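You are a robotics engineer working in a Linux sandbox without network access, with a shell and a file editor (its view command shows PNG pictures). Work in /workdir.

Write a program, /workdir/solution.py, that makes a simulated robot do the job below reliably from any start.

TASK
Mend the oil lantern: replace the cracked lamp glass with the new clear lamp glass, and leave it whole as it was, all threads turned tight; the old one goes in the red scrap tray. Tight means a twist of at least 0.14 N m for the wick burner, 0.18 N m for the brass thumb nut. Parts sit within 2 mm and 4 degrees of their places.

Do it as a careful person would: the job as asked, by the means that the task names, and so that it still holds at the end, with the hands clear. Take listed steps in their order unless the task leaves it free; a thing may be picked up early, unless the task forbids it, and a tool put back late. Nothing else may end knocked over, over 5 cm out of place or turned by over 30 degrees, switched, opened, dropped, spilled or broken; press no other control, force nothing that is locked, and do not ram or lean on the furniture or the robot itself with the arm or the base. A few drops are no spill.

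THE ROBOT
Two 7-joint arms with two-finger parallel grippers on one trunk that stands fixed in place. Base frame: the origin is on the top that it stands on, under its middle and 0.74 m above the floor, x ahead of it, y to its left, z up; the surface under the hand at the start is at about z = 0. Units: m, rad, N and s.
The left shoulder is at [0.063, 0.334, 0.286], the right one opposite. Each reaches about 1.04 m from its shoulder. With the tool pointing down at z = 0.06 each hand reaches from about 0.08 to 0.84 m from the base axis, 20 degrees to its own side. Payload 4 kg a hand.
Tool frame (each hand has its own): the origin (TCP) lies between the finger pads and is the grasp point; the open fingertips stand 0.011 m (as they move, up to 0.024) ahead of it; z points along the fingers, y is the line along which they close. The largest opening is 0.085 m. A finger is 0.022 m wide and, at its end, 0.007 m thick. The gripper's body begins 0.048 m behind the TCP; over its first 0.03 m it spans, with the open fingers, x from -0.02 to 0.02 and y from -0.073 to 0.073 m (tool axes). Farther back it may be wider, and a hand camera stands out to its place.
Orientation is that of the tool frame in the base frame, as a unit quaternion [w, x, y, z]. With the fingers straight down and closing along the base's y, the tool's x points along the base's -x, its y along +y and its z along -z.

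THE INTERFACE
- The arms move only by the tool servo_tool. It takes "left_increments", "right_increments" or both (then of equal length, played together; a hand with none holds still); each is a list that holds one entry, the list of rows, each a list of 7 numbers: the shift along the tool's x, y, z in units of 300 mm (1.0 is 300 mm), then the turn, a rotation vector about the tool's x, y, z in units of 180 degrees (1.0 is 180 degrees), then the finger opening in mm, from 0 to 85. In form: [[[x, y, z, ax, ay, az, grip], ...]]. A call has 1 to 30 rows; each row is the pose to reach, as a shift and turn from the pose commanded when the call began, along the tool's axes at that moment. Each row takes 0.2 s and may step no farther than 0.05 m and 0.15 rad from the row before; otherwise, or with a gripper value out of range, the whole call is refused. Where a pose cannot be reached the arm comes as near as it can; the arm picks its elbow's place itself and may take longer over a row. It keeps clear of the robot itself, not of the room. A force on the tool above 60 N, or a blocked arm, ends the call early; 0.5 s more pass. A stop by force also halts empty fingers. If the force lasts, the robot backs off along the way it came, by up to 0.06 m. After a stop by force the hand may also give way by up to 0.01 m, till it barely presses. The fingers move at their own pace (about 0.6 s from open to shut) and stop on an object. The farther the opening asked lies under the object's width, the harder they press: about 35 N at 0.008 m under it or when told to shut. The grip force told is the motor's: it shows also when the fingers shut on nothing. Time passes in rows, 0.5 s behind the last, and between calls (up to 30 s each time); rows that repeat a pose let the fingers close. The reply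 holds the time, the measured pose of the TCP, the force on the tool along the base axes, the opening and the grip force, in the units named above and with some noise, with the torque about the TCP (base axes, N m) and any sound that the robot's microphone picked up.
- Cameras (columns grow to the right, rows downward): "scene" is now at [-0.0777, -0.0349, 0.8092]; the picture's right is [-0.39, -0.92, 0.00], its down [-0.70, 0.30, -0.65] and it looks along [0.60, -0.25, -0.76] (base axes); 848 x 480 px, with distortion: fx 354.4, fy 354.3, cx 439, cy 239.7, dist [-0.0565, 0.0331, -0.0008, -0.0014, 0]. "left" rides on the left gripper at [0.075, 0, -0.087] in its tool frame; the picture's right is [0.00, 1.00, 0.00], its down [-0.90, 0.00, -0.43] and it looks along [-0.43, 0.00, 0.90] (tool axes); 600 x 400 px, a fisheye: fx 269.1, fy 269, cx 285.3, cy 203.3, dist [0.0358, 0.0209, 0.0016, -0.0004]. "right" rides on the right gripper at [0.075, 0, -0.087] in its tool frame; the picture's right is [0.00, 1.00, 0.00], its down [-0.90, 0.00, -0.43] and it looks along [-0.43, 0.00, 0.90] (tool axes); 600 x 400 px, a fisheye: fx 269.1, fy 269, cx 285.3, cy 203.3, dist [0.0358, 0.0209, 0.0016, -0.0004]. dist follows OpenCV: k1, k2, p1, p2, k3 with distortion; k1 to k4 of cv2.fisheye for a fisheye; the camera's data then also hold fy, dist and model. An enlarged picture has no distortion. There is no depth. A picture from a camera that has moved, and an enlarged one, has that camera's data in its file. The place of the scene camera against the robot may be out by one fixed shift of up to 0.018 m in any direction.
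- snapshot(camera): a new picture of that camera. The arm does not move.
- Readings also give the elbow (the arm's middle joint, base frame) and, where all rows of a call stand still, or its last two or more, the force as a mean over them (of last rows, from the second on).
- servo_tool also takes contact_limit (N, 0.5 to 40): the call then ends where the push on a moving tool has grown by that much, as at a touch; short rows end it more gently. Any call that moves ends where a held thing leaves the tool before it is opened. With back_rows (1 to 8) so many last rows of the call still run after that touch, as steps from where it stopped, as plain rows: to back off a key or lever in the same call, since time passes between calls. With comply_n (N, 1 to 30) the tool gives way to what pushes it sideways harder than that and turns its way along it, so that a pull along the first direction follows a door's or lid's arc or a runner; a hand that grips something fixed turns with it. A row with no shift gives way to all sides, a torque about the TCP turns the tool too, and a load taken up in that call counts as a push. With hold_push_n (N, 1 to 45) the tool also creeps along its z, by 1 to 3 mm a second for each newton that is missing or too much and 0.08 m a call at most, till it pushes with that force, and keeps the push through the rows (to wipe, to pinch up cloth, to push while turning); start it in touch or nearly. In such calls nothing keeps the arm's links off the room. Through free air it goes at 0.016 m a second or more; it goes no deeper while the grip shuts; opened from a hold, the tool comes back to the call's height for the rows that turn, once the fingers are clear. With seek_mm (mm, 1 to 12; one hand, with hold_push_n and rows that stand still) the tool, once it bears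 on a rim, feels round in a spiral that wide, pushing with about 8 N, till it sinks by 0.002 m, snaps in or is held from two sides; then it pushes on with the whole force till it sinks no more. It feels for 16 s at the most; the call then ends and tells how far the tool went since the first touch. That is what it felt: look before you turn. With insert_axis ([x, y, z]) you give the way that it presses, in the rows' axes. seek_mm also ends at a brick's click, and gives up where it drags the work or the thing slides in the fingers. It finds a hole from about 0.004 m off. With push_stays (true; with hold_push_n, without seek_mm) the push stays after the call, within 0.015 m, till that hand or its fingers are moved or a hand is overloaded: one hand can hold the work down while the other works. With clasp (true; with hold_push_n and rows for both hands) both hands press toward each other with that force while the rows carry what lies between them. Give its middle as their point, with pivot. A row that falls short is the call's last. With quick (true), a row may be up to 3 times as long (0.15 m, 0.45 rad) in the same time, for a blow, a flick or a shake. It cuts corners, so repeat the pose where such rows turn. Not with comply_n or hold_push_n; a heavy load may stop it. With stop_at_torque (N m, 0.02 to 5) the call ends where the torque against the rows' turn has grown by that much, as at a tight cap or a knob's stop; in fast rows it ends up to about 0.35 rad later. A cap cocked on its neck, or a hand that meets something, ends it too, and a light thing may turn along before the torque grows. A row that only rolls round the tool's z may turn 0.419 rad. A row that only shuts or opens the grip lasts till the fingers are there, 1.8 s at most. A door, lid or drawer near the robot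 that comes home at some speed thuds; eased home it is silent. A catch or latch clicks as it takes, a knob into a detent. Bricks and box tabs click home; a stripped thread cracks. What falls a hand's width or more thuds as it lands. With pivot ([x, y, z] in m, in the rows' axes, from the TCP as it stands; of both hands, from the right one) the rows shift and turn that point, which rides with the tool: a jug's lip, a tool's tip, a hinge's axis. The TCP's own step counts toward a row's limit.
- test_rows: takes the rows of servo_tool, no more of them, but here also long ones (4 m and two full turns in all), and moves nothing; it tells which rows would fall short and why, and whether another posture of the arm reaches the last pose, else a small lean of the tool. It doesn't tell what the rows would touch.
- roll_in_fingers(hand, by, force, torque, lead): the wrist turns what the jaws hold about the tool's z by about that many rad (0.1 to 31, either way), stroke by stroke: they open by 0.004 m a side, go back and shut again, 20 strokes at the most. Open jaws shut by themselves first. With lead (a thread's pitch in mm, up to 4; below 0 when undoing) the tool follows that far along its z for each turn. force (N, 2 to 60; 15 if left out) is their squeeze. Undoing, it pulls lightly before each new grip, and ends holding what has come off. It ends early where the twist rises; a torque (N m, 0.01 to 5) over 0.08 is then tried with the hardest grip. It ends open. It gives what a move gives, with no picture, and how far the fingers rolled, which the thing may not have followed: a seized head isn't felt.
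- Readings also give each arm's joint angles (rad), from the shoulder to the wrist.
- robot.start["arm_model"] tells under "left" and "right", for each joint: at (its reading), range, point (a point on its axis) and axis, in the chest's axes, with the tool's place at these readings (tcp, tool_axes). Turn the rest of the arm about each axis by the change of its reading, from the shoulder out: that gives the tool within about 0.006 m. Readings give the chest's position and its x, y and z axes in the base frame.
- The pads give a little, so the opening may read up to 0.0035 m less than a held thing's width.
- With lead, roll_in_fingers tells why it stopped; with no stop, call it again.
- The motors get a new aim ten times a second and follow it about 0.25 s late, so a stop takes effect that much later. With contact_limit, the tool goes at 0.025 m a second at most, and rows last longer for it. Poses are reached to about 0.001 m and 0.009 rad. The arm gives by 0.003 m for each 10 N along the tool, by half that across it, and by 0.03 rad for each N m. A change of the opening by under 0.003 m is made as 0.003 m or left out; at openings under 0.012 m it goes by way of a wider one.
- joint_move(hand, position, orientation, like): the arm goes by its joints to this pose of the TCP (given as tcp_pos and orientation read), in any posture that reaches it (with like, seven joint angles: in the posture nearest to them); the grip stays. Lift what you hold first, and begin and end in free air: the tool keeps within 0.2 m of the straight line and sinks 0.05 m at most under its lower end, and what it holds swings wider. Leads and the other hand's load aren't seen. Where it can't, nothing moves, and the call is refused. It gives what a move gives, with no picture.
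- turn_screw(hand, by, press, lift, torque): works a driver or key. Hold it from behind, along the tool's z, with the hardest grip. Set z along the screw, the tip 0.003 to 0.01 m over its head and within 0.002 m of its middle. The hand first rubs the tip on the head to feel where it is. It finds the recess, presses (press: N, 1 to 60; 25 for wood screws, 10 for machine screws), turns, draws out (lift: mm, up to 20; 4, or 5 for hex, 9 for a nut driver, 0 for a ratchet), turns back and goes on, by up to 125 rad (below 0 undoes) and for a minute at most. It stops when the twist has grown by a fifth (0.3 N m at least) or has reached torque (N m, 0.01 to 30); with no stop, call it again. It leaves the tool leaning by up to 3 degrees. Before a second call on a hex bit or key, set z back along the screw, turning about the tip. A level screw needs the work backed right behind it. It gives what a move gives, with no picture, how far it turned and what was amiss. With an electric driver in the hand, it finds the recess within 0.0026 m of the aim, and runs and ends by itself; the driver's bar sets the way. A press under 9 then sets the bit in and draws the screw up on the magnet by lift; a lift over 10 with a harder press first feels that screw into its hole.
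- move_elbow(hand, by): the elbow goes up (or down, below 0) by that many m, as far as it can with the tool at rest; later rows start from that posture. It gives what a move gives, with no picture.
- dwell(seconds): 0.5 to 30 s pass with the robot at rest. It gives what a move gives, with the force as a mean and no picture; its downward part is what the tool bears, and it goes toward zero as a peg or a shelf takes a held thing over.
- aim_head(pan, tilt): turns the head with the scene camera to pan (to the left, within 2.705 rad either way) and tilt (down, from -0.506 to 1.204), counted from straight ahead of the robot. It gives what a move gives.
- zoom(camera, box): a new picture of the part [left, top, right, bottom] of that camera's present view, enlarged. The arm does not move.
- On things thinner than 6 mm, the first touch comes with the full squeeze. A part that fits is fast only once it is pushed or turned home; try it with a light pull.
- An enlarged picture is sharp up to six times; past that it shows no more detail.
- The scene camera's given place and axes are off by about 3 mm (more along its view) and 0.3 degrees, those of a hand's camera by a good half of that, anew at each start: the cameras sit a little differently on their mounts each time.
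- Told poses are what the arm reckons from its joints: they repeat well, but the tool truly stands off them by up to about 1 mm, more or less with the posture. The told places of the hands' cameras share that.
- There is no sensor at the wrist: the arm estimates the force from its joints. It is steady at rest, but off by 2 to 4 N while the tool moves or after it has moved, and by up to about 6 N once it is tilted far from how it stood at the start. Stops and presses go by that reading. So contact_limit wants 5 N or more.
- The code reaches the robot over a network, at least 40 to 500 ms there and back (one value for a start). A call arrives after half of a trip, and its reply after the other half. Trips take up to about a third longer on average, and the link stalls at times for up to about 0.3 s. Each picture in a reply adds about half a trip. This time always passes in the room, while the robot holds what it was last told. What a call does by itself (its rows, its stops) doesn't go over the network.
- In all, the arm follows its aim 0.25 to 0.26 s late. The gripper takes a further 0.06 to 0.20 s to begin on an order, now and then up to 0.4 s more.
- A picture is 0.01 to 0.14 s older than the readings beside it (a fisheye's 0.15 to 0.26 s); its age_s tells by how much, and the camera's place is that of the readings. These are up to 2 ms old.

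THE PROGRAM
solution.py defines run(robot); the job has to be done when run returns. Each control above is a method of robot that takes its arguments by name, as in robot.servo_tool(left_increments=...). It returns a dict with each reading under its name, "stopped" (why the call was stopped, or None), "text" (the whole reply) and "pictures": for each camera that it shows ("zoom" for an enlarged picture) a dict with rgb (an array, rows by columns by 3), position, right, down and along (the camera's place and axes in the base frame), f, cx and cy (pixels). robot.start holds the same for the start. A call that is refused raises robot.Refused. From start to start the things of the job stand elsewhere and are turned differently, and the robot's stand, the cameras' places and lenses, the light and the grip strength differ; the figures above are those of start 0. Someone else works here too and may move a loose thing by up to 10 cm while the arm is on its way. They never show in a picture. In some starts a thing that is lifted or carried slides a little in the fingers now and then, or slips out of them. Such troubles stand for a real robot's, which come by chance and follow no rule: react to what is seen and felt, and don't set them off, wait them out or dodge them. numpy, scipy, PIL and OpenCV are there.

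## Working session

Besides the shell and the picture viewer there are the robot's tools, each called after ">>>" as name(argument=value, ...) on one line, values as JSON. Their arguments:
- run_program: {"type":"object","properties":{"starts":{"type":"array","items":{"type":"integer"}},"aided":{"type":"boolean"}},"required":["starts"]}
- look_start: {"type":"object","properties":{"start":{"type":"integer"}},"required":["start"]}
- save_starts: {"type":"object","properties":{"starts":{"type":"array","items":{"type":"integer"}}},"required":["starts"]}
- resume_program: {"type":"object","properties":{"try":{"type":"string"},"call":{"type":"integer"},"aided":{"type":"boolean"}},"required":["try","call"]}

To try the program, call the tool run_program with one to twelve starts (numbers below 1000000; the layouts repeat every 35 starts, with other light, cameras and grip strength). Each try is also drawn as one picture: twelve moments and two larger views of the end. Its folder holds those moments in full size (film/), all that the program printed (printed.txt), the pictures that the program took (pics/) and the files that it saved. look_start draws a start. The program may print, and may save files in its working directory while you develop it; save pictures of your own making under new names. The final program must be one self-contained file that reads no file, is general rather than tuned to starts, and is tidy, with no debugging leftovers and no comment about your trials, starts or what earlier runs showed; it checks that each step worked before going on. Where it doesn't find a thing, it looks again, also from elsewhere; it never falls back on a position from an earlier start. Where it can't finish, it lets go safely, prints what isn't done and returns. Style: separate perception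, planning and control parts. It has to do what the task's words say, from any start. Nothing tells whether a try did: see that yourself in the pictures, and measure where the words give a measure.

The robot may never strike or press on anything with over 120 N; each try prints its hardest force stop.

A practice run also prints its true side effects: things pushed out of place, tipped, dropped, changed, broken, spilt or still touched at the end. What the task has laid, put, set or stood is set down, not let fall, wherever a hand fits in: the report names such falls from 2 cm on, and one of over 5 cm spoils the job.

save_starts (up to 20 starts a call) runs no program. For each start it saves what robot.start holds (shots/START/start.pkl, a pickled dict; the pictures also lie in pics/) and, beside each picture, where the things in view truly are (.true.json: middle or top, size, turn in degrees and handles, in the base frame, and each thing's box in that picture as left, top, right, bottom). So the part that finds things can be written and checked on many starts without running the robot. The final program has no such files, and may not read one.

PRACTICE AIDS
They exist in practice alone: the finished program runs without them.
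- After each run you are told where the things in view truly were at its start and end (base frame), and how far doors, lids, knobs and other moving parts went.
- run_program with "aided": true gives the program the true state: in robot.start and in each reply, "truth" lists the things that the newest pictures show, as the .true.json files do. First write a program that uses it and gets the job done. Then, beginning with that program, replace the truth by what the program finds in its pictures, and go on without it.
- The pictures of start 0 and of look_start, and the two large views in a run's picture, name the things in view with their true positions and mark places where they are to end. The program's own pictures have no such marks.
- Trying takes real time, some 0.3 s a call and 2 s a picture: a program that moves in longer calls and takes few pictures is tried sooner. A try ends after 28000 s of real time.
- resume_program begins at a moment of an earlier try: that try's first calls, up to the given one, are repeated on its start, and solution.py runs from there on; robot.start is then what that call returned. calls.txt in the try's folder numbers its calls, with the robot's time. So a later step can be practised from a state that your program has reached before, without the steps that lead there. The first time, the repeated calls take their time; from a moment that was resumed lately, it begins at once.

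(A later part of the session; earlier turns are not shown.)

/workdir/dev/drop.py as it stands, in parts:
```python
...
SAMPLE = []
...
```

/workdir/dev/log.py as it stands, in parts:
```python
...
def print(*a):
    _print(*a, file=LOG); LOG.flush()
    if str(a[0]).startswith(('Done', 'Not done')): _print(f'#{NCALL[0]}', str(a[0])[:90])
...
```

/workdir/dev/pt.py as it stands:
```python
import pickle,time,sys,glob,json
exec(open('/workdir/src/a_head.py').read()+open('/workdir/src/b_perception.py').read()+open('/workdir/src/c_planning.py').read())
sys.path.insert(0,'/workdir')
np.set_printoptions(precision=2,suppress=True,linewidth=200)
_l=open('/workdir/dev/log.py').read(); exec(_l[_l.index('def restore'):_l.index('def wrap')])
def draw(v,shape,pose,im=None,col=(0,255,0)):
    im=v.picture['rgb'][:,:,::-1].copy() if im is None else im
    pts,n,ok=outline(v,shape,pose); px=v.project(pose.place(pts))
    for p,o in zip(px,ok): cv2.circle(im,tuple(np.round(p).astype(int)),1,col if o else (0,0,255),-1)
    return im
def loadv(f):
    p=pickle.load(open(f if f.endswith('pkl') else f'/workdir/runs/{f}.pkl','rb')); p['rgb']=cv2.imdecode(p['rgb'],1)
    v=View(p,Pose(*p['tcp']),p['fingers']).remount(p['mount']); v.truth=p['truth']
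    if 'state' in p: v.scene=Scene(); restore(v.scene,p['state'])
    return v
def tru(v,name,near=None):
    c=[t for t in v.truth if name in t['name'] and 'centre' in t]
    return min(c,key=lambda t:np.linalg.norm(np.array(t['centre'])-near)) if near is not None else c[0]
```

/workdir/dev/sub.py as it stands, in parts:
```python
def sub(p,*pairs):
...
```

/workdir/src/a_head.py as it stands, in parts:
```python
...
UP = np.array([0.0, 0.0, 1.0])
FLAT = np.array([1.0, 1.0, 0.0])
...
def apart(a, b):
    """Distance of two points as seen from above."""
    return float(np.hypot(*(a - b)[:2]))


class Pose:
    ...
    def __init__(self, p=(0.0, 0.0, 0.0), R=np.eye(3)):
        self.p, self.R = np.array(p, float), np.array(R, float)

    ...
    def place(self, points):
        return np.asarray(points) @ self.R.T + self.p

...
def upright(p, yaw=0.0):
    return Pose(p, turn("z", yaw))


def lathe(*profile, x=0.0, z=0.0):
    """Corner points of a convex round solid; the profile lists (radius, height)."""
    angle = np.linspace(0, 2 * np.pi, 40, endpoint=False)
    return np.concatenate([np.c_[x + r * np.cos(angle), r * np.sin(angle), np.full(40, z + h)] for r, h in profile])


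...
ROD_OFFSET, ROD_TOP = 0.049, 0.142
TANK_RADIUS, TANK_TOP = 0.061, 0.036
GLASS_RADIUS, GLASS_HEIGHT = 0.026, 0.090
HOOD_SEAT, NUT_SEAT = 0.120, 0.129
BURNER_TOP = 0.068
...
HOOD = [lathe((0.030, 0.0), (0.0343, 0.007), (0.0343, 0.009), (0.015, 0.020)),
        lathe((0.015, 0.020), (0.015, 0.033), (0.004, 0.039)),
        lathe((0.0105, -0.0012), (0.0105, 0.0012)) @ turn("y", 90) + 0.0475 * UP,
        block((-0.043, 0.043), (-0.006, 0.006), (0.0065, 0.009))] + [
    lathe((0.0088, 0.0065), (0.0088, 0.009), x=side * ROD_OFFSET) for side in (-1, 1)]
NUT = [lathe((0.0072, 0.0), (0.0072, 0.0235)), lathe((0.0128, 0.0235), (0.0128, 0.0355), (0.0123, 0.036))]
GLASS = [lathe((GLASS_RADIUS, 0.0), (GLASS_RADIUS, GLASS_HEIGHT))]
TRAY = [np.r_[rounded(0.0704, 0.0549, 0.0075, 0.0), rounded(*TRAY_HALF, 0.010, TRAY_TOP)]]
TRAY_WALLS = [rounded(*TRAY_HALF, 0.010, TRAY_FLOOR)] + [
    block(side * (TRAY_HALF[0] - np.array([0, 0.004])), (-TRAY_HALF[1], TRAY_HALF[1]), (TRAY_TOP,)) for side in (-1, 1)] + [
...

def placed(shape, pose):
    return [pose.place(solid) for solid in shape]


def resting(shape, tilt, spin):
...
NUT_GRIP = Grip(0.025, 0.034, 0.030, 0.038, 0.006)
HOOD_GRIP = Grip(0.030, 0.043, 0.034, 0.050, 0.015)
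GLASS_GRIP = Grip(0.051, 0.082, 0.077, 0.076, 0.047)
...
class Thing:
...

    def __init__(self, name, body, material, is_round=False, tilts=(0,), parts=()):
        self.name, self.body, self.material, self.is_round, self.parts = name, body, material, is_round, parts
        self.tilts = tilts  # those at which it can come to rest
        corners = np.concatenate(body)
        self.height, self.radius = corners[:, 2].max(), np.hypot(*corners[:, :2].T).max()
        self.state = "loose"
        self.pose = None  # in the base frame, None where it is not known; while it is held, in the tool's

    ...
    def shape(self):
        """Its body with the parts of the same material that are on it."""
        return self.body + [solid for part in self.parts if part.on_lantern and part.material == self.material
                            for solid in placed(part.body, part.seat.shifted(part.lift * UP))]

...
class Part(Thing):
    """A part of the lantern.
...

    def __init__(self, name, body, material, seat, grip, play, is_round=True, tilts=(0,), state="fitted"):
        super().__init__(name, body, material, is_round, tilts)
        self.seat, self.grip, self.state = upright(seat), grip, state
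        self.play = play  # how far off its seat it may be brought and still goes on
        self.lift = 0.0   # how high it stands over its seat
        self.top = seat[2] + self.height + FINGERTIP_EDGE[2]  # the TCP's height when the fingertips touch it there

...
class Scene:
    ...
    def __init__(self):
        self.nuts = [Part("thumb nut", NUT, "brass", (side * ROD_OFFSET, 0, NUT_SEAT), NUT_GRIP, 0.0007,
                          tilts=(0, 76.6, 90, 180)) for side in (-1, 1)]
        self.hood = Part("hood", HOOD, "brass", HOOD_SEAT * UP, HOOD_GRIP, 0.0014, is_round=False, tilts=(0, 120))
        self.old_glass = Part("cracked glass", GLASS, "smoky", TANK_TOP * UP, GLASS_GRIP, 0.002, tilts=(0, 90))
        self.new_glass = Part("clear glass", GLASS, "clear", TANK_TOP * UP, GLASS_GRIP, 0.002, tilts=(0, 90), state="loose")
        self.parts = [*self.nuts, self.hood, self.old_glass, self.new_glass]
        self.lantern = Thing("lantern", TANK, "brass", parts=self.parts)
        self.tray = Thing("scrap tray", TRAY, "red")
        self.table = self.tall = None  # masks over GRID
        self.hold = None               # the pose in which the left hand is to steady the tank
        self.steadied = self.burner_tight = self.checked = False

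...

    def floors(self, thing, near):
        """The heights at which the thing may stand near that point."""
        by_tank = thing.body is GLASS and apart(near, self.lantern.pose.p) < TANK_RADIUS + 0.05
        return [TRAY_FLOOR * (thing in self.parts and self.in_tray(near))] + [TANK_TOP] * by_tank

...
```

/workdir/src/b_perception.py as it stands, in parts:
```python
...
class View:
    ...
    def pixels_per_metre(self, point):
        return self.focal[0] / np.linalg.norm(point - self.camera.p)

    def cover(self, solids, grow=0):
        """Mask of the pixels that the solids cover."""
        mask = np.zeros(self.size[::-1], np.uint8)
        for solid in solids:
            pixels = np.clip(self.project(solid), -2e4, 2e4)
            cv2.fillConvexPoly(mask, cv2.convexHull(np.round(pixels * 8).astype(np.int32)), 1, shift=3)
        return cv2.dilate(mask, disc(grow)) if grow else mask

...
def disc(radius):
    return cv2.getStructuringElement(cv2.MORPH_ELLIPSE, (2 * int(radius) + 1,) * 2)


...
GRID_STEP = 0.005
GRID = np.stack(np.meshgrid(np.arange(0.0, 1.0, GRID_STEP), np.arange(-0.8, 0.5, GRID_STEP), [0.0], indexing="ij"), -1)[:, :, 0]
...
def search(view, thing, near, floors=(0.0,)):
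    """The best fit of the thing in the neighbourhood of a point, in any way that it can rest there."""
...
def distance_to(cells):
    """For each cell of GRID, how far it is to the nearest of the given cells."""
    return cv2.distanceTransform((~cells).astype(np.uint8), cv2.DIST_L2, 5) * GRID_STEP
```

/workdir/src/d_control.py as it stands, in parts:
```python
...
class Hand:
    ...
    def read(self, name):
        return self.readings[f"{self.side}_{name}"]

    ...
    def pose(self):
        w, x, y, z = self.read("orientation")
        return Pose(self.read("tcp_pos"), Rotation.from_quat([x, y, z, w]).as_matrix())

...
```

View /workdir/v/m.png

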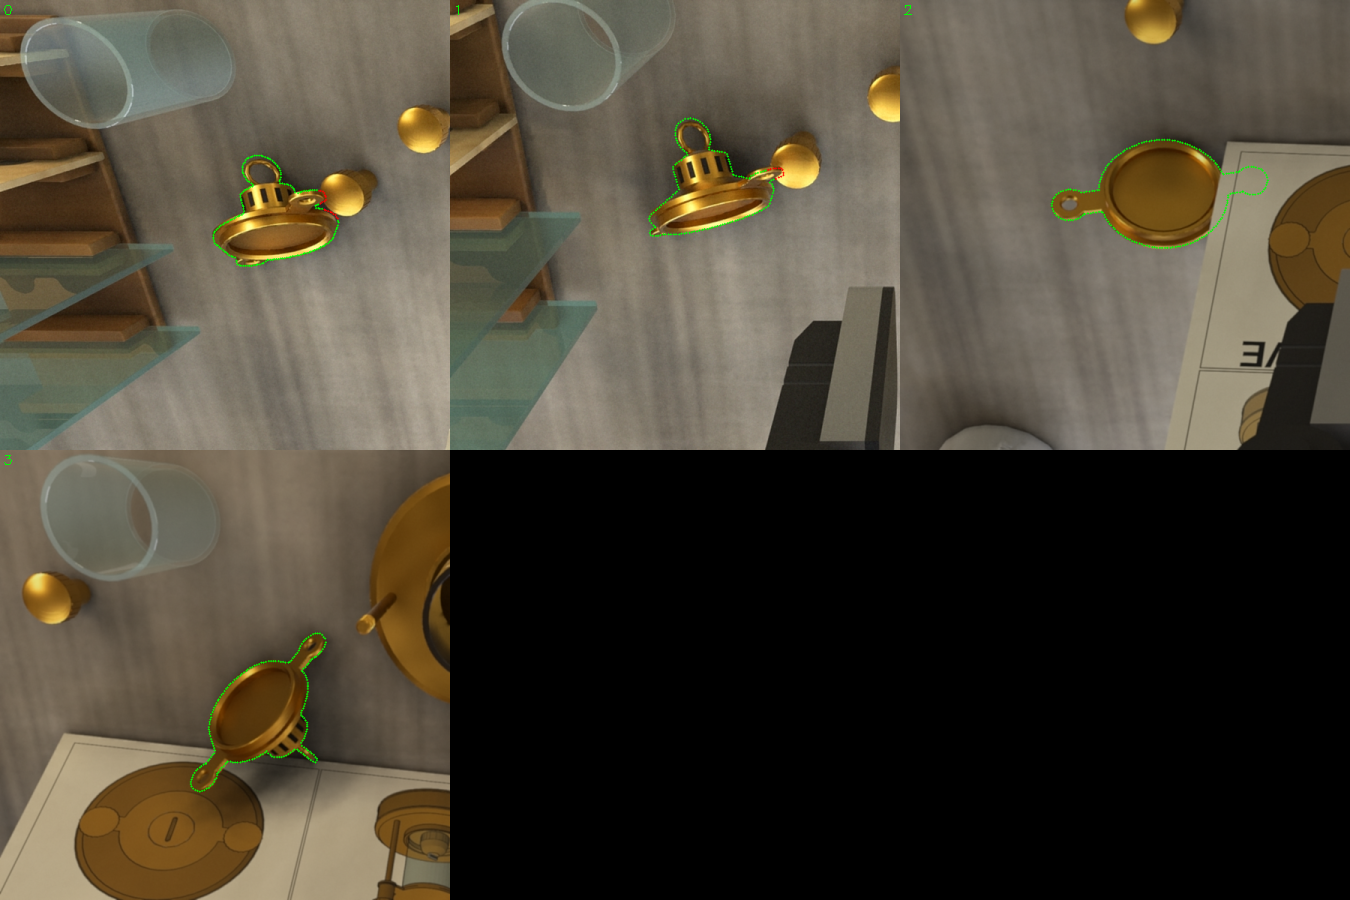

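```bash
cd /workdir && cat t25.py; cat > t27.py <<'EOF'
exec(open('dev/pt.py').read())
import re
rows=[]
def feats(v,th,pose):
    m=v.cover(placed(th.shape,pose)); k=max(2,int(0.004*v.pixels_per_metre(pose.p)))
    inner=(cv2.erode(m,disc(k))>v.hidden); ring=(cv2.dilate(m,disc(2*k))>cv2.dilate(m,disc(k//2)))&(v.hidden==0)
    t=v.tones
    if inner.sum()<10 or ring.sum()<10: return [0]*6
    return [*np.median(t[inner],axis=0),*np.median(t[ring],axis=0)]
for d in sorted(glob.glob('runs/018_start*')):
    log=open(d+'/log.txt').read()
    seen=set()
    for m in re.finditer(r'#(\d+) t\d+ (SAMPLE at|SAMPLE lantern|examine cracked glass \[\s*(-?\d+)\.?\s+(-?\d+))',log):
        f=f'{d}/v{int(m[1]):03d}.pkl'
        try: v=loadv(f)
        except Exception: continue
        s=v.scene; th=s.old_glass; th.state='loose'
        c=[t for t in v.truth if 'cracked' in t['name'] and 'centre' in t]
        if m[2]=='SAMPLE at': near=np.array(c[0]['centre'])*FLAT+[.008,-.008,0] if c else None
        elif m[2]=='SAMPLE lantern': near=s.lantern.pose.place((0.035,0,0))
        else:
            near=np.array([int(m[3]),int(m[4]),0])/1000; key=tuple((near*40).round())
            if key in seen: continue
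            seen.add(key)
        if near is None or abs(near[0])>2: continue
        fit=search(v,th,near,s.floors(th,near)); mid=fit.pose.place(0.045*UP)
        err=apart(mid,np.array(c[0]['centre']))*1000 if c else 999
        cell=np.clip(((mid-GRID[0,0])[:2]/GRID_STEP).round().astype(int),0,np.array(GRID.shape[:2])-1)
        rows.append((err>8,f[5:-4],f'{fit.match:.2f} {fit.in_sight:.2f}',(mid*1000).round().astype(int),round(fit.pose.tilt),c[0]['tilt'] if c else None,round(min(err,999)),np.array(feats(v,th,fit.pose)),round(float(distance_to(s.table)[tuple(cell)])*1000)))
pickle.dump(rows,open('/tmp/rows.pkl','wb'))
for r in sorted(rows,key=lambda r:(r[0],r[2]),reverse=False):
    if not r[0] or float(r[2][:4])>0.6: print(*r[1:])
EOF
timeout 560 python3 t27.py | cut -c1-130
```

```text
exec(open('dev/pt.py').read())
pos='017_start28/v295 017_start32/v211 017_start36/v181 016_start24/v183 016_start24/v185 017_start31/v206 016_start18/v182 016_start18/v186 016_start18/v190 016_start12/v122 016_start12/v126 017_start33/v168 017_start37/v188'.split()
neg=[('017_start33/v016','tray'),('017_start36/v016','tray'),('017_start35/v261','L'),('017_start35/v275','L'),('016_start18/v182','L'),('016_start18/v190','L'),('017_start31/v206','L'),('017_start31/v206',(0.45,-0.42)),('017_start31/v206',(0.25,0)),('017_start35/v278',(0.255,-.245)),('017_start35/v270',(.16,-.1))]
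for SLACK,r in ((.002,.026),(.002,.0248),(.0025,.0248),(.003,.026)):
    o=[];e=[]
    for f in pos:
        v=loadv(f); s=v.scene; s.old_glass.body=GLASS; t=tru(v,'cracked'); near=np.array(t['centre'])*FLAT+[.015,-.01,0]; fl=s.floors(s.old_glass,near); s.old_glass.body=[lathe((r,0.0005),(r,.0895))]
        fit=search(v,s.old_glass,near,fl); o.append(f"{fit.score:.2f}/{np.linalg.norm(fit.pose.place(.045*UP)-np.array(t['centre']))*1000:.0f}")
    for f,w in neg:
        v=loadv(f); s=v.scene; near=np.array(tru(v,'tray')['centre'])*FLAT if w=='tray' else s.lantern.pose.place((.035,0,0)) if w=='L' else np.r_[w,0]
        fl=s.floors(s.old_glass,near); s.old_glass.body=[lathe((r,0.0005),(r,.0895))]
        fit=search(v,s.old_glass,near,fl); e.append(f"{fit.score:.2f}")
    print(SLACK,r,'pos',*o,'\n  neg',*e)
for f in pos:
    v=loadv(f); t=tru(v,'cracked')
    if v.picture.get('model')=='fisheye': print(f,[round(apart(p,np.array(t['centre']))*1000) for p in likely_places([v],GLASS,'smoky',5,distance_to(v.scene.table)<0.02)])
018_start43/v218 0.72 1.00 [ 420 -342   26] 90 135 5 [-0.08  0.08 -0.66 -0.01  0.01 -0.25] 0
018_start47/v264 0.97 1.00 [ 707 -392   30] 90 90 2 [-0.05  0.05 -0.61 -0.98  0.08 -1.63] 0
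018_start41/v166 0.98 0.53 [ 584 -425   26] 90 90 3 [-0.04  0.03 -0.7  -0.01  0.   -0.53] 0
018_start41/v162 0.98 1.00 [ 581 -425   26] 90 90 2 [-0.07  0.08 -0.36 -0.01  0.01 -0.33] 0
018_start43/v237 0.98 1.00 [ 417 -235   26] 90 90 1 [-0.04  0.05 -0.42  0.01 -0.02 -0.23] 0
018_start41/v158 0.99 1.00 [ 583 -426   26] 90 90 3 [-0.07  0.08 -0.67 -0.01  0.   -0.63] 0
018_start47/v189 0.99 1.00 [ 752 -366   30] 90 90 1 [-0.05  0.06 -0.58 -0.3  -0.01 -0.87] 0
018_start47/v216 0.99 1.00 [ 704 -403   30] 90 90 4 [-0.05  0.05 -0.57 -0.77  0.02 -1.42] 0
018_start39/v158 1.00 1.00 [ 558 -263   81] 0 0 1 [-0.21  0.63 -0.99 -0.23  0.82 -0.06] 0
018_start39/v162 1.00 1.00 [ 558 -263   81] 0 0 1 [-0.23  0.78 -1.01 -0.24  0.87 -0.06] 0
018_start39/v163 1.00 1.00 [ 558 -263   81] 0 0 1 [-0.23  0.77 -1.03 -0.24  0.85 -0.1 ] 0
018_start39/v193 1.00 1.00 [ 690 -350   30] 90 90 2 [-0.06  0.11 -0.55 -0.67  0.03 -1.13] 0
018_start39/v197 1.00 1.00 [ 691 -350   30] 90 90 2 [-0.07  0.13 -0.68 -0.67  0.02 -1.08] 0
018_start39/v202 1.00 1.00 [ 691 -350   30] 90 90 2 [-0.06  0.11 -0.44 -0.57 -0.06 -0.94] 0
018_start39/v213 1.00 1.00 [ 690 -350   30] 90 90 2 [-0.05  0.1  -0.47 -0.66  0.03 -1.06] 0
018_start41/v154 1.00 1.00 [ 582 -425   26] 90 90 2 [-0.06  0.08 -0.39 -0.01  0.   -0.38] 0
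018_start42/v152 1.00 1.00 [ 711 -431   49] 0 0 1 [-0.72  0.19 -2.1  -0.23  0.   -0.36] 0
018_start42/v156 1.00 1.00 [ 712 -431   49] 0 0 1 [-0.34  0.17 -1.64 -0.    0.02 -0.17] 0
018_start42/v161 1.00 1.00 [ 712 -431   49] 0 0 1 [-0.9   0.22 -2.26 -0.63 -0.   -1.2 ] 0
018_start42/v171 1.00 1.00 [ 712 -431   49] 0 0 1 [-0.71  0.19 -2.07 -0.19  0.   -0.36] 0
018_start42/v176 1.00 1.00 [ 713 -431   49] 0 0 1 [-0.96  0.16 -2.52 -0.66  0.02 -0.99] 0
018_start42/v193 1.00 1.00 [ 707 -401   49] 0 0 1 [-0.81  0.2  -2.09 -0.87  0.08 -1.38] 0
018_start42/v198 1.00 1.00 [ 707 -401   49] 0 0 1 [-0.37  0.16 -1.67 -0.73  0.   -1.34] 0
018_start42/v202 1.00 1.00 [ 708 -401   49] 0 0 1 [-0.92  0.19 -2.32 -0.76 -0.01 -1.12] 0
018_start42/v212 1.00 1.00 [ 708 -401   49] 0 0 1 [-0.83  0.2  -2.12 -0.88  0.08 -1.4 ] 0
018_start42/v234 1.00 1.00 [ 683 -358   30] 90 90 2 [-0.07  0.11 -0.5  -0.77  0.01 -1.34] 0
018_start42/v238 1.00 1.00 [ 684 -357   30] 90 90 1 [-0.07  0.1  -0.63 -0.84  0.04 -1.15] 0
018_start42/v242 1.00 1.00 [ 684 -358   30] 90 90 2 [-0.06  0.1  -0.42 -0.63 -0.03 -1.27] 0
018_start45/v159 1.00 1.00 [ 558 -263   81] 0 0 1 [-0.31  0.88 -1.23 -0.26  0.95 -0.19] 0
018_start45/v163 1.00 1.00 [ 557 -262   81] 0 0 1 [-0.19  0.52 -1.09 -0.21  0.84 -0.04] 0
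018_start45/v167 1.00 1.00 [ 558 -263   81] 0 0 1 [-0.2   0.66 -1.16 -0.23  0.89 -0.06] 0
018_start45/v199 1.00 1.00 [ 557 -263   81] 0 0 1 [-0.19  0.53 -1.13 -0.21  0.85 -0.05] 0
018_start45/v203 1.00 1.00 [ 558 -263   81] 0 0 1 [-0.2   0.66 -1.13 -0.23  0.88 -0.03] 0
018_start45/v230 1.00 1.00 [ 553 -268   45] 0 0 8 [-0.33  0.88 -1.3  -0.23  0.86 -0.17] 0
018_start45/v231 1.00 1.00 [ 553 -268   45] 0 0 8 [-0.34  0.89 -1.33 -0.23  0.87 -0.23] 0
018_start45/v235 1.00 1.00 [ 557 -262   81] 0 0 1 [-0.19  0.52 -1.1  -0.21  0.84 -0.04] 0
018_start45/v239 1.00 1.00 [ 558 -263   81] 0 0 1 [-0.21  0.67 -1.19 -0.23  0.88 -0.1 ] 0
018_start47/v151 1.00 1.00 [ 732 -377   30] 90 90 1 [-0.06  0.09 -0.58 -0.78  0.01 -1.38] 0
018_start47/v155 1.00 1.00 [ 732 -378   30] 90 90 1 [-0.06  0.07 -0.66 -0.8  -0.01 -1.37] 0
018_start47/v160 1.00 1.00 [ 733 -378   30] 90 90 1 [-0.06  0.1  -0.51 -0.79 -0.02 -1.28] 0
018_start47/v211 1.00 1.00 [ 705 -401   30] 90 90 2 [-0.06  0.08 -0.56 -0.86  0.07 -1.41] 0
018_start47/v221 1.00 1.00 [ 705 -401   30] 90 90 2 [-0.05  0.09 -0.46 -0.9   0.06 -1.34] 0
018_start47/v239 1.00 1.00 [ 705 -401   30] 90 90 2 [-0.05  0.07 -0.55 -0.85  0.07 -1.38] 0
018_start47/v260 1.00 1.00 [ 707 -392   30] 90 90 2 [-0.05  0.07 -0.48 -0.91  0.09 -1.46] 0
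018_start47/v269 1.00 1.00 [ 707 -392   30] 90 90 1 [-0.04  0.08 -0.45 -0.95  0.15 -1.57] 0
018_start43/v183 0.64 0.48 [ 735 -585   26] 90 135 403 [-0.02  0.04  0.18  0.01  0.01  0.09] 11
018_start43/v211 0.65 1.00 [241   2  45] 0 135 383 [-0.23  0.35 -0.85 -0.08  0.21  0.12] 0
018_start43/v186 0.67 0.47 [ 735 -585   26] 90 135 403 [-0.02  0.04  0.18  0.01  0.01  0.09] 11
018_start47/v233 0.69 1.00 [244   5  45] 0 90 615 [-0.24  0.35 -0.81 -0.14  0.33  0.04] 43
018_start43/v359 0.71 1.00 [245  -1  45] 0 90 291 [-0.23  0.34 -0.8  -0.06  0.18  0.14] 43
018_start47/v282 0.71 1.00 [ 446 -309   26] 90 90 274 [-0.27  0.66 -0.43 -0.01  0.01 -0.4 ] 32
018_start47/v235 0.72 1.00 [ 447 -347   26] 90 90 264 [-0.28  0.72 -0.5  -0.05  0.09 -0.4 ] 49
018_start47/v283 0.72 1.00 [162 -64  26] 90 90 637 [ 0.01  0.15 -0.34 -0.25  0.34 -0.46] 46
018_start43/v188 0.74 0.54 [ 522 -262   45] 0 135 131 [-0.34  1.23 -0.3  -0.02  0.02 -0.23] 0
018_start41/v176 0.74 1.00 [237   6  26] 90 90 551 [-0.25  0.35 -0.9  -0.07  0.22 -0.18] 53
018_start47/v236 0.74 1.00 [ 448 -347   26] 90 90 264 [-0.29  0.74 -0.52 -0.04  0.08 -0.42] 44
018_start38/v183 0.75 1.00 [238   6  26] 90 156 999 [-0.27  0.42 -0.91 -0.08  0.23 -0.17] 53
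018_start42/v203 0.76 1.00 [ 550 -263   45] 0 0 209 [-0.29  0.99 -0.16 -0.27  0.92 -0.19] 0
018_start42/v243 0.76 1.00 [ 550 -263   45] 0 90 163 [-0.29  0.96 -0.15 -0.27  0.91 -0.18] 0
018_start43/v178 0.76 1.00 [238   7  26] 90 135 390 [-0.25  0.35 -0.84 -0.09  0.23 -0.16] 49
018_start43/v195 0.76 1.00 [238   8  26] 90 135 390 [-0.25  0.35 -0.84 -0.08  0.21 -0.12] 53
018_start43/v189 0.77 0.52 [ 518 -273   81] 0 135 121 [-0.35  1.24 -0.37 -0.01  0.01 -0.26] 0
018_start45/v243 0.77 0.55 [ 547 -243   26] 90 0 22 [-0.23  0.86  0.08 -0.23  0.77 -0.12] 0
018_start39/v212 0.77 1.00 [248   3  45] 0 90 566 [-0.23  0.34 -0.81 -0.13  0.32  0.14] 47
018_start41/v191 0.79 1.00 [ 683 -694   26] 90 90 289 [ 0.   -0.06 -0.75 -0.03 -0.02 -0.58] 50
018_start43/v159 0.79 1.00 [ 550 -223   81] 0 135 177 [-0.28  0.98 -0.17 -0.24  0.87 -0.12] 0
018_start47/v169 0.80 1.00 [ 697 -413   30] 90 90 51 [-0.8   0.04 -1.26 -0.25 -0.02 -0.57] 0
018_start47/v222 0.80 1.00 [ 550 -260   45] 0 90 209 [-0.3   1.   -0.25 -0.27  0.94 -0.31] 0
018_start39/v198 0.81 1.00 [ 551 -225   81] 0 90 188 [-0.29  0.98 -0.17 -0.25  0.86 -0.14] 0
018_start42/v157 0.81 1.00 [ 549 -225   81] 0 0 262 [-0.29  0.99 -0.2  -0.25  0.87 -0.17] 0
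018_start46/v175 0.81 1.00 [ 724 -721   26] 90 94 999 [-0.02 -0.04 -1.52  0.   -0.05 -0.54] 49
018_start47/v156 0.81 1.00 [ 559 -269   45] 0 90 205 [-0.27  0.92 -0.05 -0.25  0.9  -0.19] 0
018_start47/v217 0.81 1.00 [ 552 -238   45] 0 90 224 [-0.27  0.94 -0.16 -0.28  0.93 -0.24] 0
018_start42/v252 0.82 1.00 [ 692 -686   26] 90 90 330 [-0.04 -0.   -1.59  0.   -0.05 -0.54] 46
018_start45/v207 0.83 0.46 [ 532 -258   26] 90 0 26 [-0.23  0.87  0.08 -0.19  0.68 -0.15] 0
018_start47/v265 0.83 1.00 [ 550 -221   81] 0 90 232 [-0.28  0.96 -0.16 -0.25  0.89 -0.16] 0
018_start45/v171 0.85 0.55 [ 534 -258   26] 90 0 25 [-0.23  0.9   0.09 -0.13  0.63 -0.18] 0
018_start43/v179 0.85 0.84 [ 408 -344   26] 90 135 9 [-0.06  0.07 -0.45 -0.02  0.03 -0.39] 5
018_start38/v169 0.85 1.00 [ 681 -695   26] 90 156 999 [-0.01 -0.06 -0.77 -0.05  0.   -0.48] 57
018_start39/v167 0.86 0.58 [ 548 -241   26] 90 0 24 [-0.27  1.04 -0.15 -0.23  0.73 -0.2 ] 0
018_start38/v205 0.86 1.00 [ 681 -695   26] 90 156 999 [-0.01 -0.07 -0.8  -0.05  0.   -0.49] 0
018_start43/v168 0.87 0.56 [ 545 -245   26] 90 135 159 [-0.28  1.01 -0.11 -0.23  0.75 -0.13] 0
018_start43/v153 0.87 0.83 [ 408 -344   26] 90 135 9 [-0.06  0.07 -0.46 -0.02  0.03 -0.41] 5
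018_start47/v274 0.88 0.48 [ 533 -257   26] 90 90 220 [-0.23  0.89 -0.02 -0.02  0.02 -0.35] 0
018_start47/v227 0.90 0.47 [ 533 -258   26] 90 90 224 [-0.28  0.9  -0.13 -0.02  0.03 -0.34] 0
018_start39/v207 0.90 0.53 [ 547 -241   26] 90 90 180 [-0.28  1.03 -0.14 -0.24  0.8  -0.38] 0
018_start39/v168 0.90 0.57 [ 548 -242   26] 90 0 24 [-0.28  1.08 -0.21 -0.24  0.79 -0.35] 0
018_start42/v166 0.92 0.52 [ 548 -245   26] 90 0 247 [-0.28  1.03 -0.17 -0.23  0.81 -0.39] 0
018_start46/v170 0.95 0.51 [ 579 -283   26] 90 94 999 [-0.27  1.   -0.09 -0.25  0.92 -0.21] 0
018_start38/v164 0.95 0.57 [ 547 -240   26] 90 156 999 [-0.28  1.08 -0.15 -0.24  0.85 -0.43] 0
018_start43/v163 0.96 0.76 [ 398 -341   26] 90 135 18 [-0.06  0.09 -0.61 -0.02  0.03 -0.51] 0
018_start43/v158 0.99 0.48 [ 410 -350   26] 90 135 12 [-0.05  0.06 -0.78 -0.02  0.03 -0.44] 7
018_start43/v167 1.00 0.28 [ 465 -359   45] 0 135 52 [0 0 0 0 0 0] 0
018_start39/v154 1.00 1.00 [ 553 -270   45] 0 0 9 [-0.32  0.93 -1.29 -0.24  0.87 -0.12] 0
018_start42/v194 1.00 1.00 [ 561 -260   45] 0 0 202 [-0.3   1.03 -0.38 -0.28  0.98 -0.3 ] 0
018_start43/v154 1.00 1.00 [ 562 -259   45] 0 135 166 [-0.3   1.05 -0.34 -0.27  0.99 -0.26] 0
018_start45/v158 1.00 1.00 [ 553 -268   45] 0 0 8 [-0.33  0.89 -1.41 -0.23  0.88 -0.23] 0
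018_start45/v195 1.00 1.00 [ 553 -268   45] 0 0 8 [-0.33  0.88 -1.33 -0.23  0.85 -0.18] 0
018_start47/v212 1.00 1.00 [ 561 -259   45] 0 90 202 [-0.3   1.03 -0.42 -0.28  1.   -0.35] 0
018_start47/v237 1.00 1.00 [ 561 -259   45] 0 90 202 [-0.29  1.03 -0.21 -0.27  0.99 -0.15] 0
```

```bash
cd /workdir && python3 - <<'EOF'
import glob,re,collections
P=collections.defaultdict(list);N=collections.defaultdict(list)
for f in glob.glob('runs/*/log.txt'):
    for m in re.finditer(r'examine ([a-z ]+) \[.*?\] t(\d+) m([\d.]+) s([\d.]+) true t([\d.]+) err ([\d.]+)',open(f).read()):
        sc=float(m[3])*min(1,float(m[4])/0.5); key=(m[1],'up' if int(m[2])<20 else 'fallen')
        (P if float(m[6])<8 else N)[key].append((round(sc,2),f[5:-8]))
for k in sorted(set(P)|set(N)):
    print(k,len(P[k]),'pos low',[s for s,_ in sorted(P[k])[:12]],'| neg',len(N[k]),[s for s,_ in sorted(N[k],reverse=True)[:10]])
EOF
```

```text
('clear glass', 'fallen') 23 pos low [0.38, 0.39, 0.7, 0.71, 0.71, 0.71, 0.99, 0.99, 1.0, 1.0, 1.0, 1.0] | neg 89 [0.55, 0.53, 0.52, 0.49, 0.43, 0.38, 0.38, 0.38, 0.37, 0.37]
('clear glass', 'up') 55 pos low [0.89, 0.92, 0.92, 0.94, 0.95, 0.95, 0.96, 0.97, 0.97, 0.97, 0.98, 0.98] | neg 318 [1.0, 1.0, 0.64, 0.63, 0.62, 0.6, 0.6, 0.6, 0.59, 0.59]
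('cracked glass', 'fallen') 16 pos low [0.96, 0.98, 0.98, 0.99, 0.99, 0.99, 0.99, 1.0, 1.0, 1.0, 1.0, 1.0] | neg 70 [0.87, 0.87, 0.87, 0.87, 0.86, 0.86, 0.85, 0.85, 0.85, 0.85]
('cracked glass', 'up') 4 pos low [0.99, 1.0, 1.0, 1.0] | neg 12 [0.83, 0.78, 0.71, 0.71, 0.7, 0.69, 0.69, 0.69, 0.65, 0.42]
('hood', 'fallen') 40 pos low [0.6, 0.6, 0.62, 0.62, 0.62, 0.63, 0.63, 0.64, 0.64, 0.64, 0.64, 0.64] | neg 79 [0.42, 0.4, 0.39, 0.38, 0.37, 0.37, 0.36, 0.36, 0.36, 0.35]
('hood', 'up') 25 pos low [0.47, 0.49, 0.87, 0.9, 0.92, 0.94, 0.95, 0.95, 0.97, 0.97, 0.97, 0.97] | neg 3 [0.38, 0.21, 0.18]
('lantern', 'up') 31 pos low [0.29, 0.32, 0.4, 0.41, 0.41, 0.41, 0.43, 0.43, 0.49, 0.5, 0.5, 0.51] | neg 9 [0.44, 0.35, 0.31, 0.31, 0.29, 0.28, 0.26, 0.17, 0.15]
('scrap tray', 'up') 38 pos low [0.55, 0.55, 0.56, 0.58, 0.62, 0.62, 0.65, 0.68, 0.68, 0.71, 0.73, 0.73] | neg 5 [0.64, 0.42, 0.38, 0.36, 0.3]
('thumb nut', 'fallen') 62 pos low [0.71, 0.73, 0.8, 0.85, 0.88, 0.91, 0.91, 0.92, 0.93, 0.94, 0.95, 0.95] | neg 3 [0.46, 0.39, 0.29]
('thumb nut', 'up') 30 pos low [0.97, 0.97, 0.97, 0.99, 0.99, 0.99, 0.99, 0.99, 0.99, 0.99, 1.0, 1.0] | neg 2 [0.0, 0.0]
```

```bash
cd /workdir && grep -h "inhand .* glass" runs/*/log.txt | grep true | python3 -c "
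import sys,re,collections
c=collections.Counter()
for l in sys.stdin:
    m=re.search(r'inhand (\w+) glass \[(.*?)\] sw (\S+).*true \[(.*?)\] (\S+)',l)
    e=[float(x) for x in m[2].split()]; t=[float(x) for x in m[4].split()]
    if abs(float(m[3]))<10: c[(m[1],round(t[2]/2)*2,round((e[2]-t[2])/2)*2)]+=1
for k in sorted(c): print(k,c[k])
"; grep -h "inhand" runs/*/log.txt | grep true | grep -v glass | python3 -c "
import sys,re,collections
c=collections.Counter()
for l in sys.stdin:
    m=re.search(r'inhand (\w+) ?\w* \[(.*?)\] sw (\S+).*true \[(.*?)\] (\S+)',l)
    e=[float(x) for x in m[2].split()]; t=[float(x) for x in m[4].split()]
    if abs(float(m[3]))<10: c[(m[1],round(t[2]/2)*2)]+=1
print(sorted(c.items()))
"
```

```text
Traceback (most recent call last):
  File "<string>", line 6, in <module>
    e=[float(x) for x in m[2].split()]; t=[float(x) for x in m[4].split()]
                         ~^^^
TypeError: 'NoneType' object is not subscriptable
Traceback (most recent call last):
  File "<string>", line 6, in <module>
    e=[float(x) for x in m[2].split()]; t=[float(x) for x in m[4].split()]
                         ~^^^
TypeError: 'NoneType' object is not subscriptable
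```

```bash
cd /workdir && grep -h "inhand" runs/*/log.txt | grep true | python3 -c "
import sys,re,collections
c=collections.Counter()
for l in sys.stdin:
    m=re.search(r'inhand (\w+) ?\w* \[(.*?)\] sw (\S+).*true \[(.*?)\] (\S+)',l)
    if not m: continue
    e=[float(x) for x in m[2].split()]; t=[float(x) for x in m[4].split()]
    if abs(float(m[3]))<10: c[(m[1],round(t[2]/2)*2,round((e[2]-t[2])/2)*2)]+=1
print(sorted(c.items()))
"
```

```text
[(('clear', 36, 0), 35), (('clear', 38, 0), 29), (('clear', 40, 0), 1), (('clear', 42, 0), 1), (('clear', 46, 0), 1), (('cracked', 36, 0), 8), (('cracked', 36, 2), 1), (('cracked', 38, 0), 9), (('cracked', 38, 2), 2), (('cracked', 42, 2), 1), (('hood', 12, 0), 1), (('hood', 12, 2), 2), (('hood', 14, 0), 70), (('hood', 14, 2), 5), (('hood', 14, 4), 1), (('hood', 16, 0), 12), (('hood', 16, 2), 3), (('hood', 18, -2), 1), (('hood', 18, 0), 4), (('hood', 18, 2), 1), (('hood', 20, -2), 2), (('thumb', 14, 0), 4), (('thumb', 16, 0), 113), (('thumb', 16, 2), 25), (('thumb', 16, 4), 2), (('thumb', 18, 0), 9), (('thumb', 18, 2), 2), (('thumb', 20, 0), 2), (('thumb', 20, 2), 2), (('thumb', 22, 0), 1), (('thumb', 28, 0), 2), (('thumb', 32, 0), 1), (('thumb', 34, 2), 1)]
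```

```bash
cd /workdir && cat dev/sub.py && mkdir -p old/v4 && cp src/* old/v4/ && python3 - <<'EOF'
exec(open('dev/sub.py').read())
sub('src/a_head.py',
 (('TRAY_WALLS = [', '\n\n\ndef placed'), 'BURNER = lathe((GLASS_RADIUS, TANK_TOP), (GLASS_RADIUS, BURNER_TOP))'),
 ('''    def __init__(self, name, body, material, is_round=False, tilts=(0,), parts=()):
        self.name, self.body, self.material, self.is_round, self.parts = name, body, material, is_round, parts
        self.tilts = tilts  # those at which it can come to rest
''', '''    def __init__(self, name, body, material, is_round=False, tilts=(0,), sure=0.7, parts=()):
        self.name, self.body, self.material, self.is_round, self.parts = name, body, material, is_round, parts
        self.tilts = tilts  # those at which it can come to rest
        self.sure = sure    # the score of a fit from which on it is not mistaken for anything else
'''),
 ('''    def __init__(self, name, body, material, seat, grip, play, is_round=True, tilts=(0,), state="fitted"):
        super().__init__(name, body, material, is_round, tilts)
        self.seat, self.grip, self.state = upright(seat), grip, state
''', '''    def __init__(self, name, body, material, seat, grip, play, is_round=True, state="fitted", **looks):
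        super().__init__(name, body, material, is_round, **looks)
        self.seat, self.grip, self.state = upright(seat), grip, state
'''),
 (('        self.nuts = [Part(', '        self.parts = ['), '''        self.nuts = [Part("thumb nut", NUT, "brass", (side * ROD_OFFSET, 0, NUT_SEAT), NUT_GRIP, 0.0007,
                          tilts=(0, 76.6, 90, 180), sure=0.75) for side in (-1, 1)]
        self.hood = Part("hood", HOOD, "brass", HOOD_SEAT * UP, HOOD_GRIP, 0.0014, False, tilts=(0, 120), sure=0.55)
        self.old_glass = Part("cracked glass", GLASS, "smoky", TANK_TOP * UP, GLASS_GRIP, 0.002, tilts=(0, 90), sure=0.93)
        self.new_glass = Part("clear glass", GLASS, "clear", TANK_TOP * UP, GLASS_GRIP, 0.002, tilts=(0, 90), state="loose")
'''),
)
s=open('src/a_head.py').read()
s=s[:s.index('    def floors(self')]+'''    def floor(self, thing, points):
        """The heights at which the thing would stand at those points."""
        if thing.body is not GLASS:
            return np.zeros(len(points))
        return TANK_TOP * (np.linalg.norm((points - self.lantern.pose.p) * FLAT, axis=-1) < TANK_RADIUS)
'''
open('src/a_head.py','w').write(s)
EOF
grep -n "BURNER = " -A4 src/a_head.py; grep -n "self.parts = \[" -B3 -A1 src/a_head.py
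```

```text
def sub(p,*pairs):
    s=open(p).read()
    for a,b in pairs:
        if isinstance(a,tuple):
            i=s.index(a[0]); j=s.index(a[1],i); s=s[:i]+b+s[j:]
        else:
            assert s.count(a)==1,(s.count(a),a); s=s.replace(a,b)
    open(p,'w').write(s)
119:BURNER = lathe((GLASS_RADIUS, TANK_TOP), (GLASS_RADIUS, BURNER_TOP))
120-
121-
122-def placed(shape, pose):
123-    return [pose.place(solid) for solid in shape]
216-        self.hood = Part("hood", HOOD, "brass", HOOD_SEAT * UP, HOOD_GRIP, 0.0014, False, tilts=(0, 120), sure=0.55)
217-        self.old_glass = Part("cracked glass", GLASS, "smoky", TANK_TOP * UP, GLASS_GRIP, 0.002, tilts=(0, 90), sure=0.93)
218-        self.new_glass = Part("clear glass", GLASS, "clear", TANK_TOP * UP, GLASS_GRIP, 0.002, tilts=(0, 90), state="loose")
219:        self.parts = [*self.nuts, self.hood, self.old_glass, self.new_glass]
220-        self.lantern = Thing("lantern", TANK, "brass", parts=self.parts)
```

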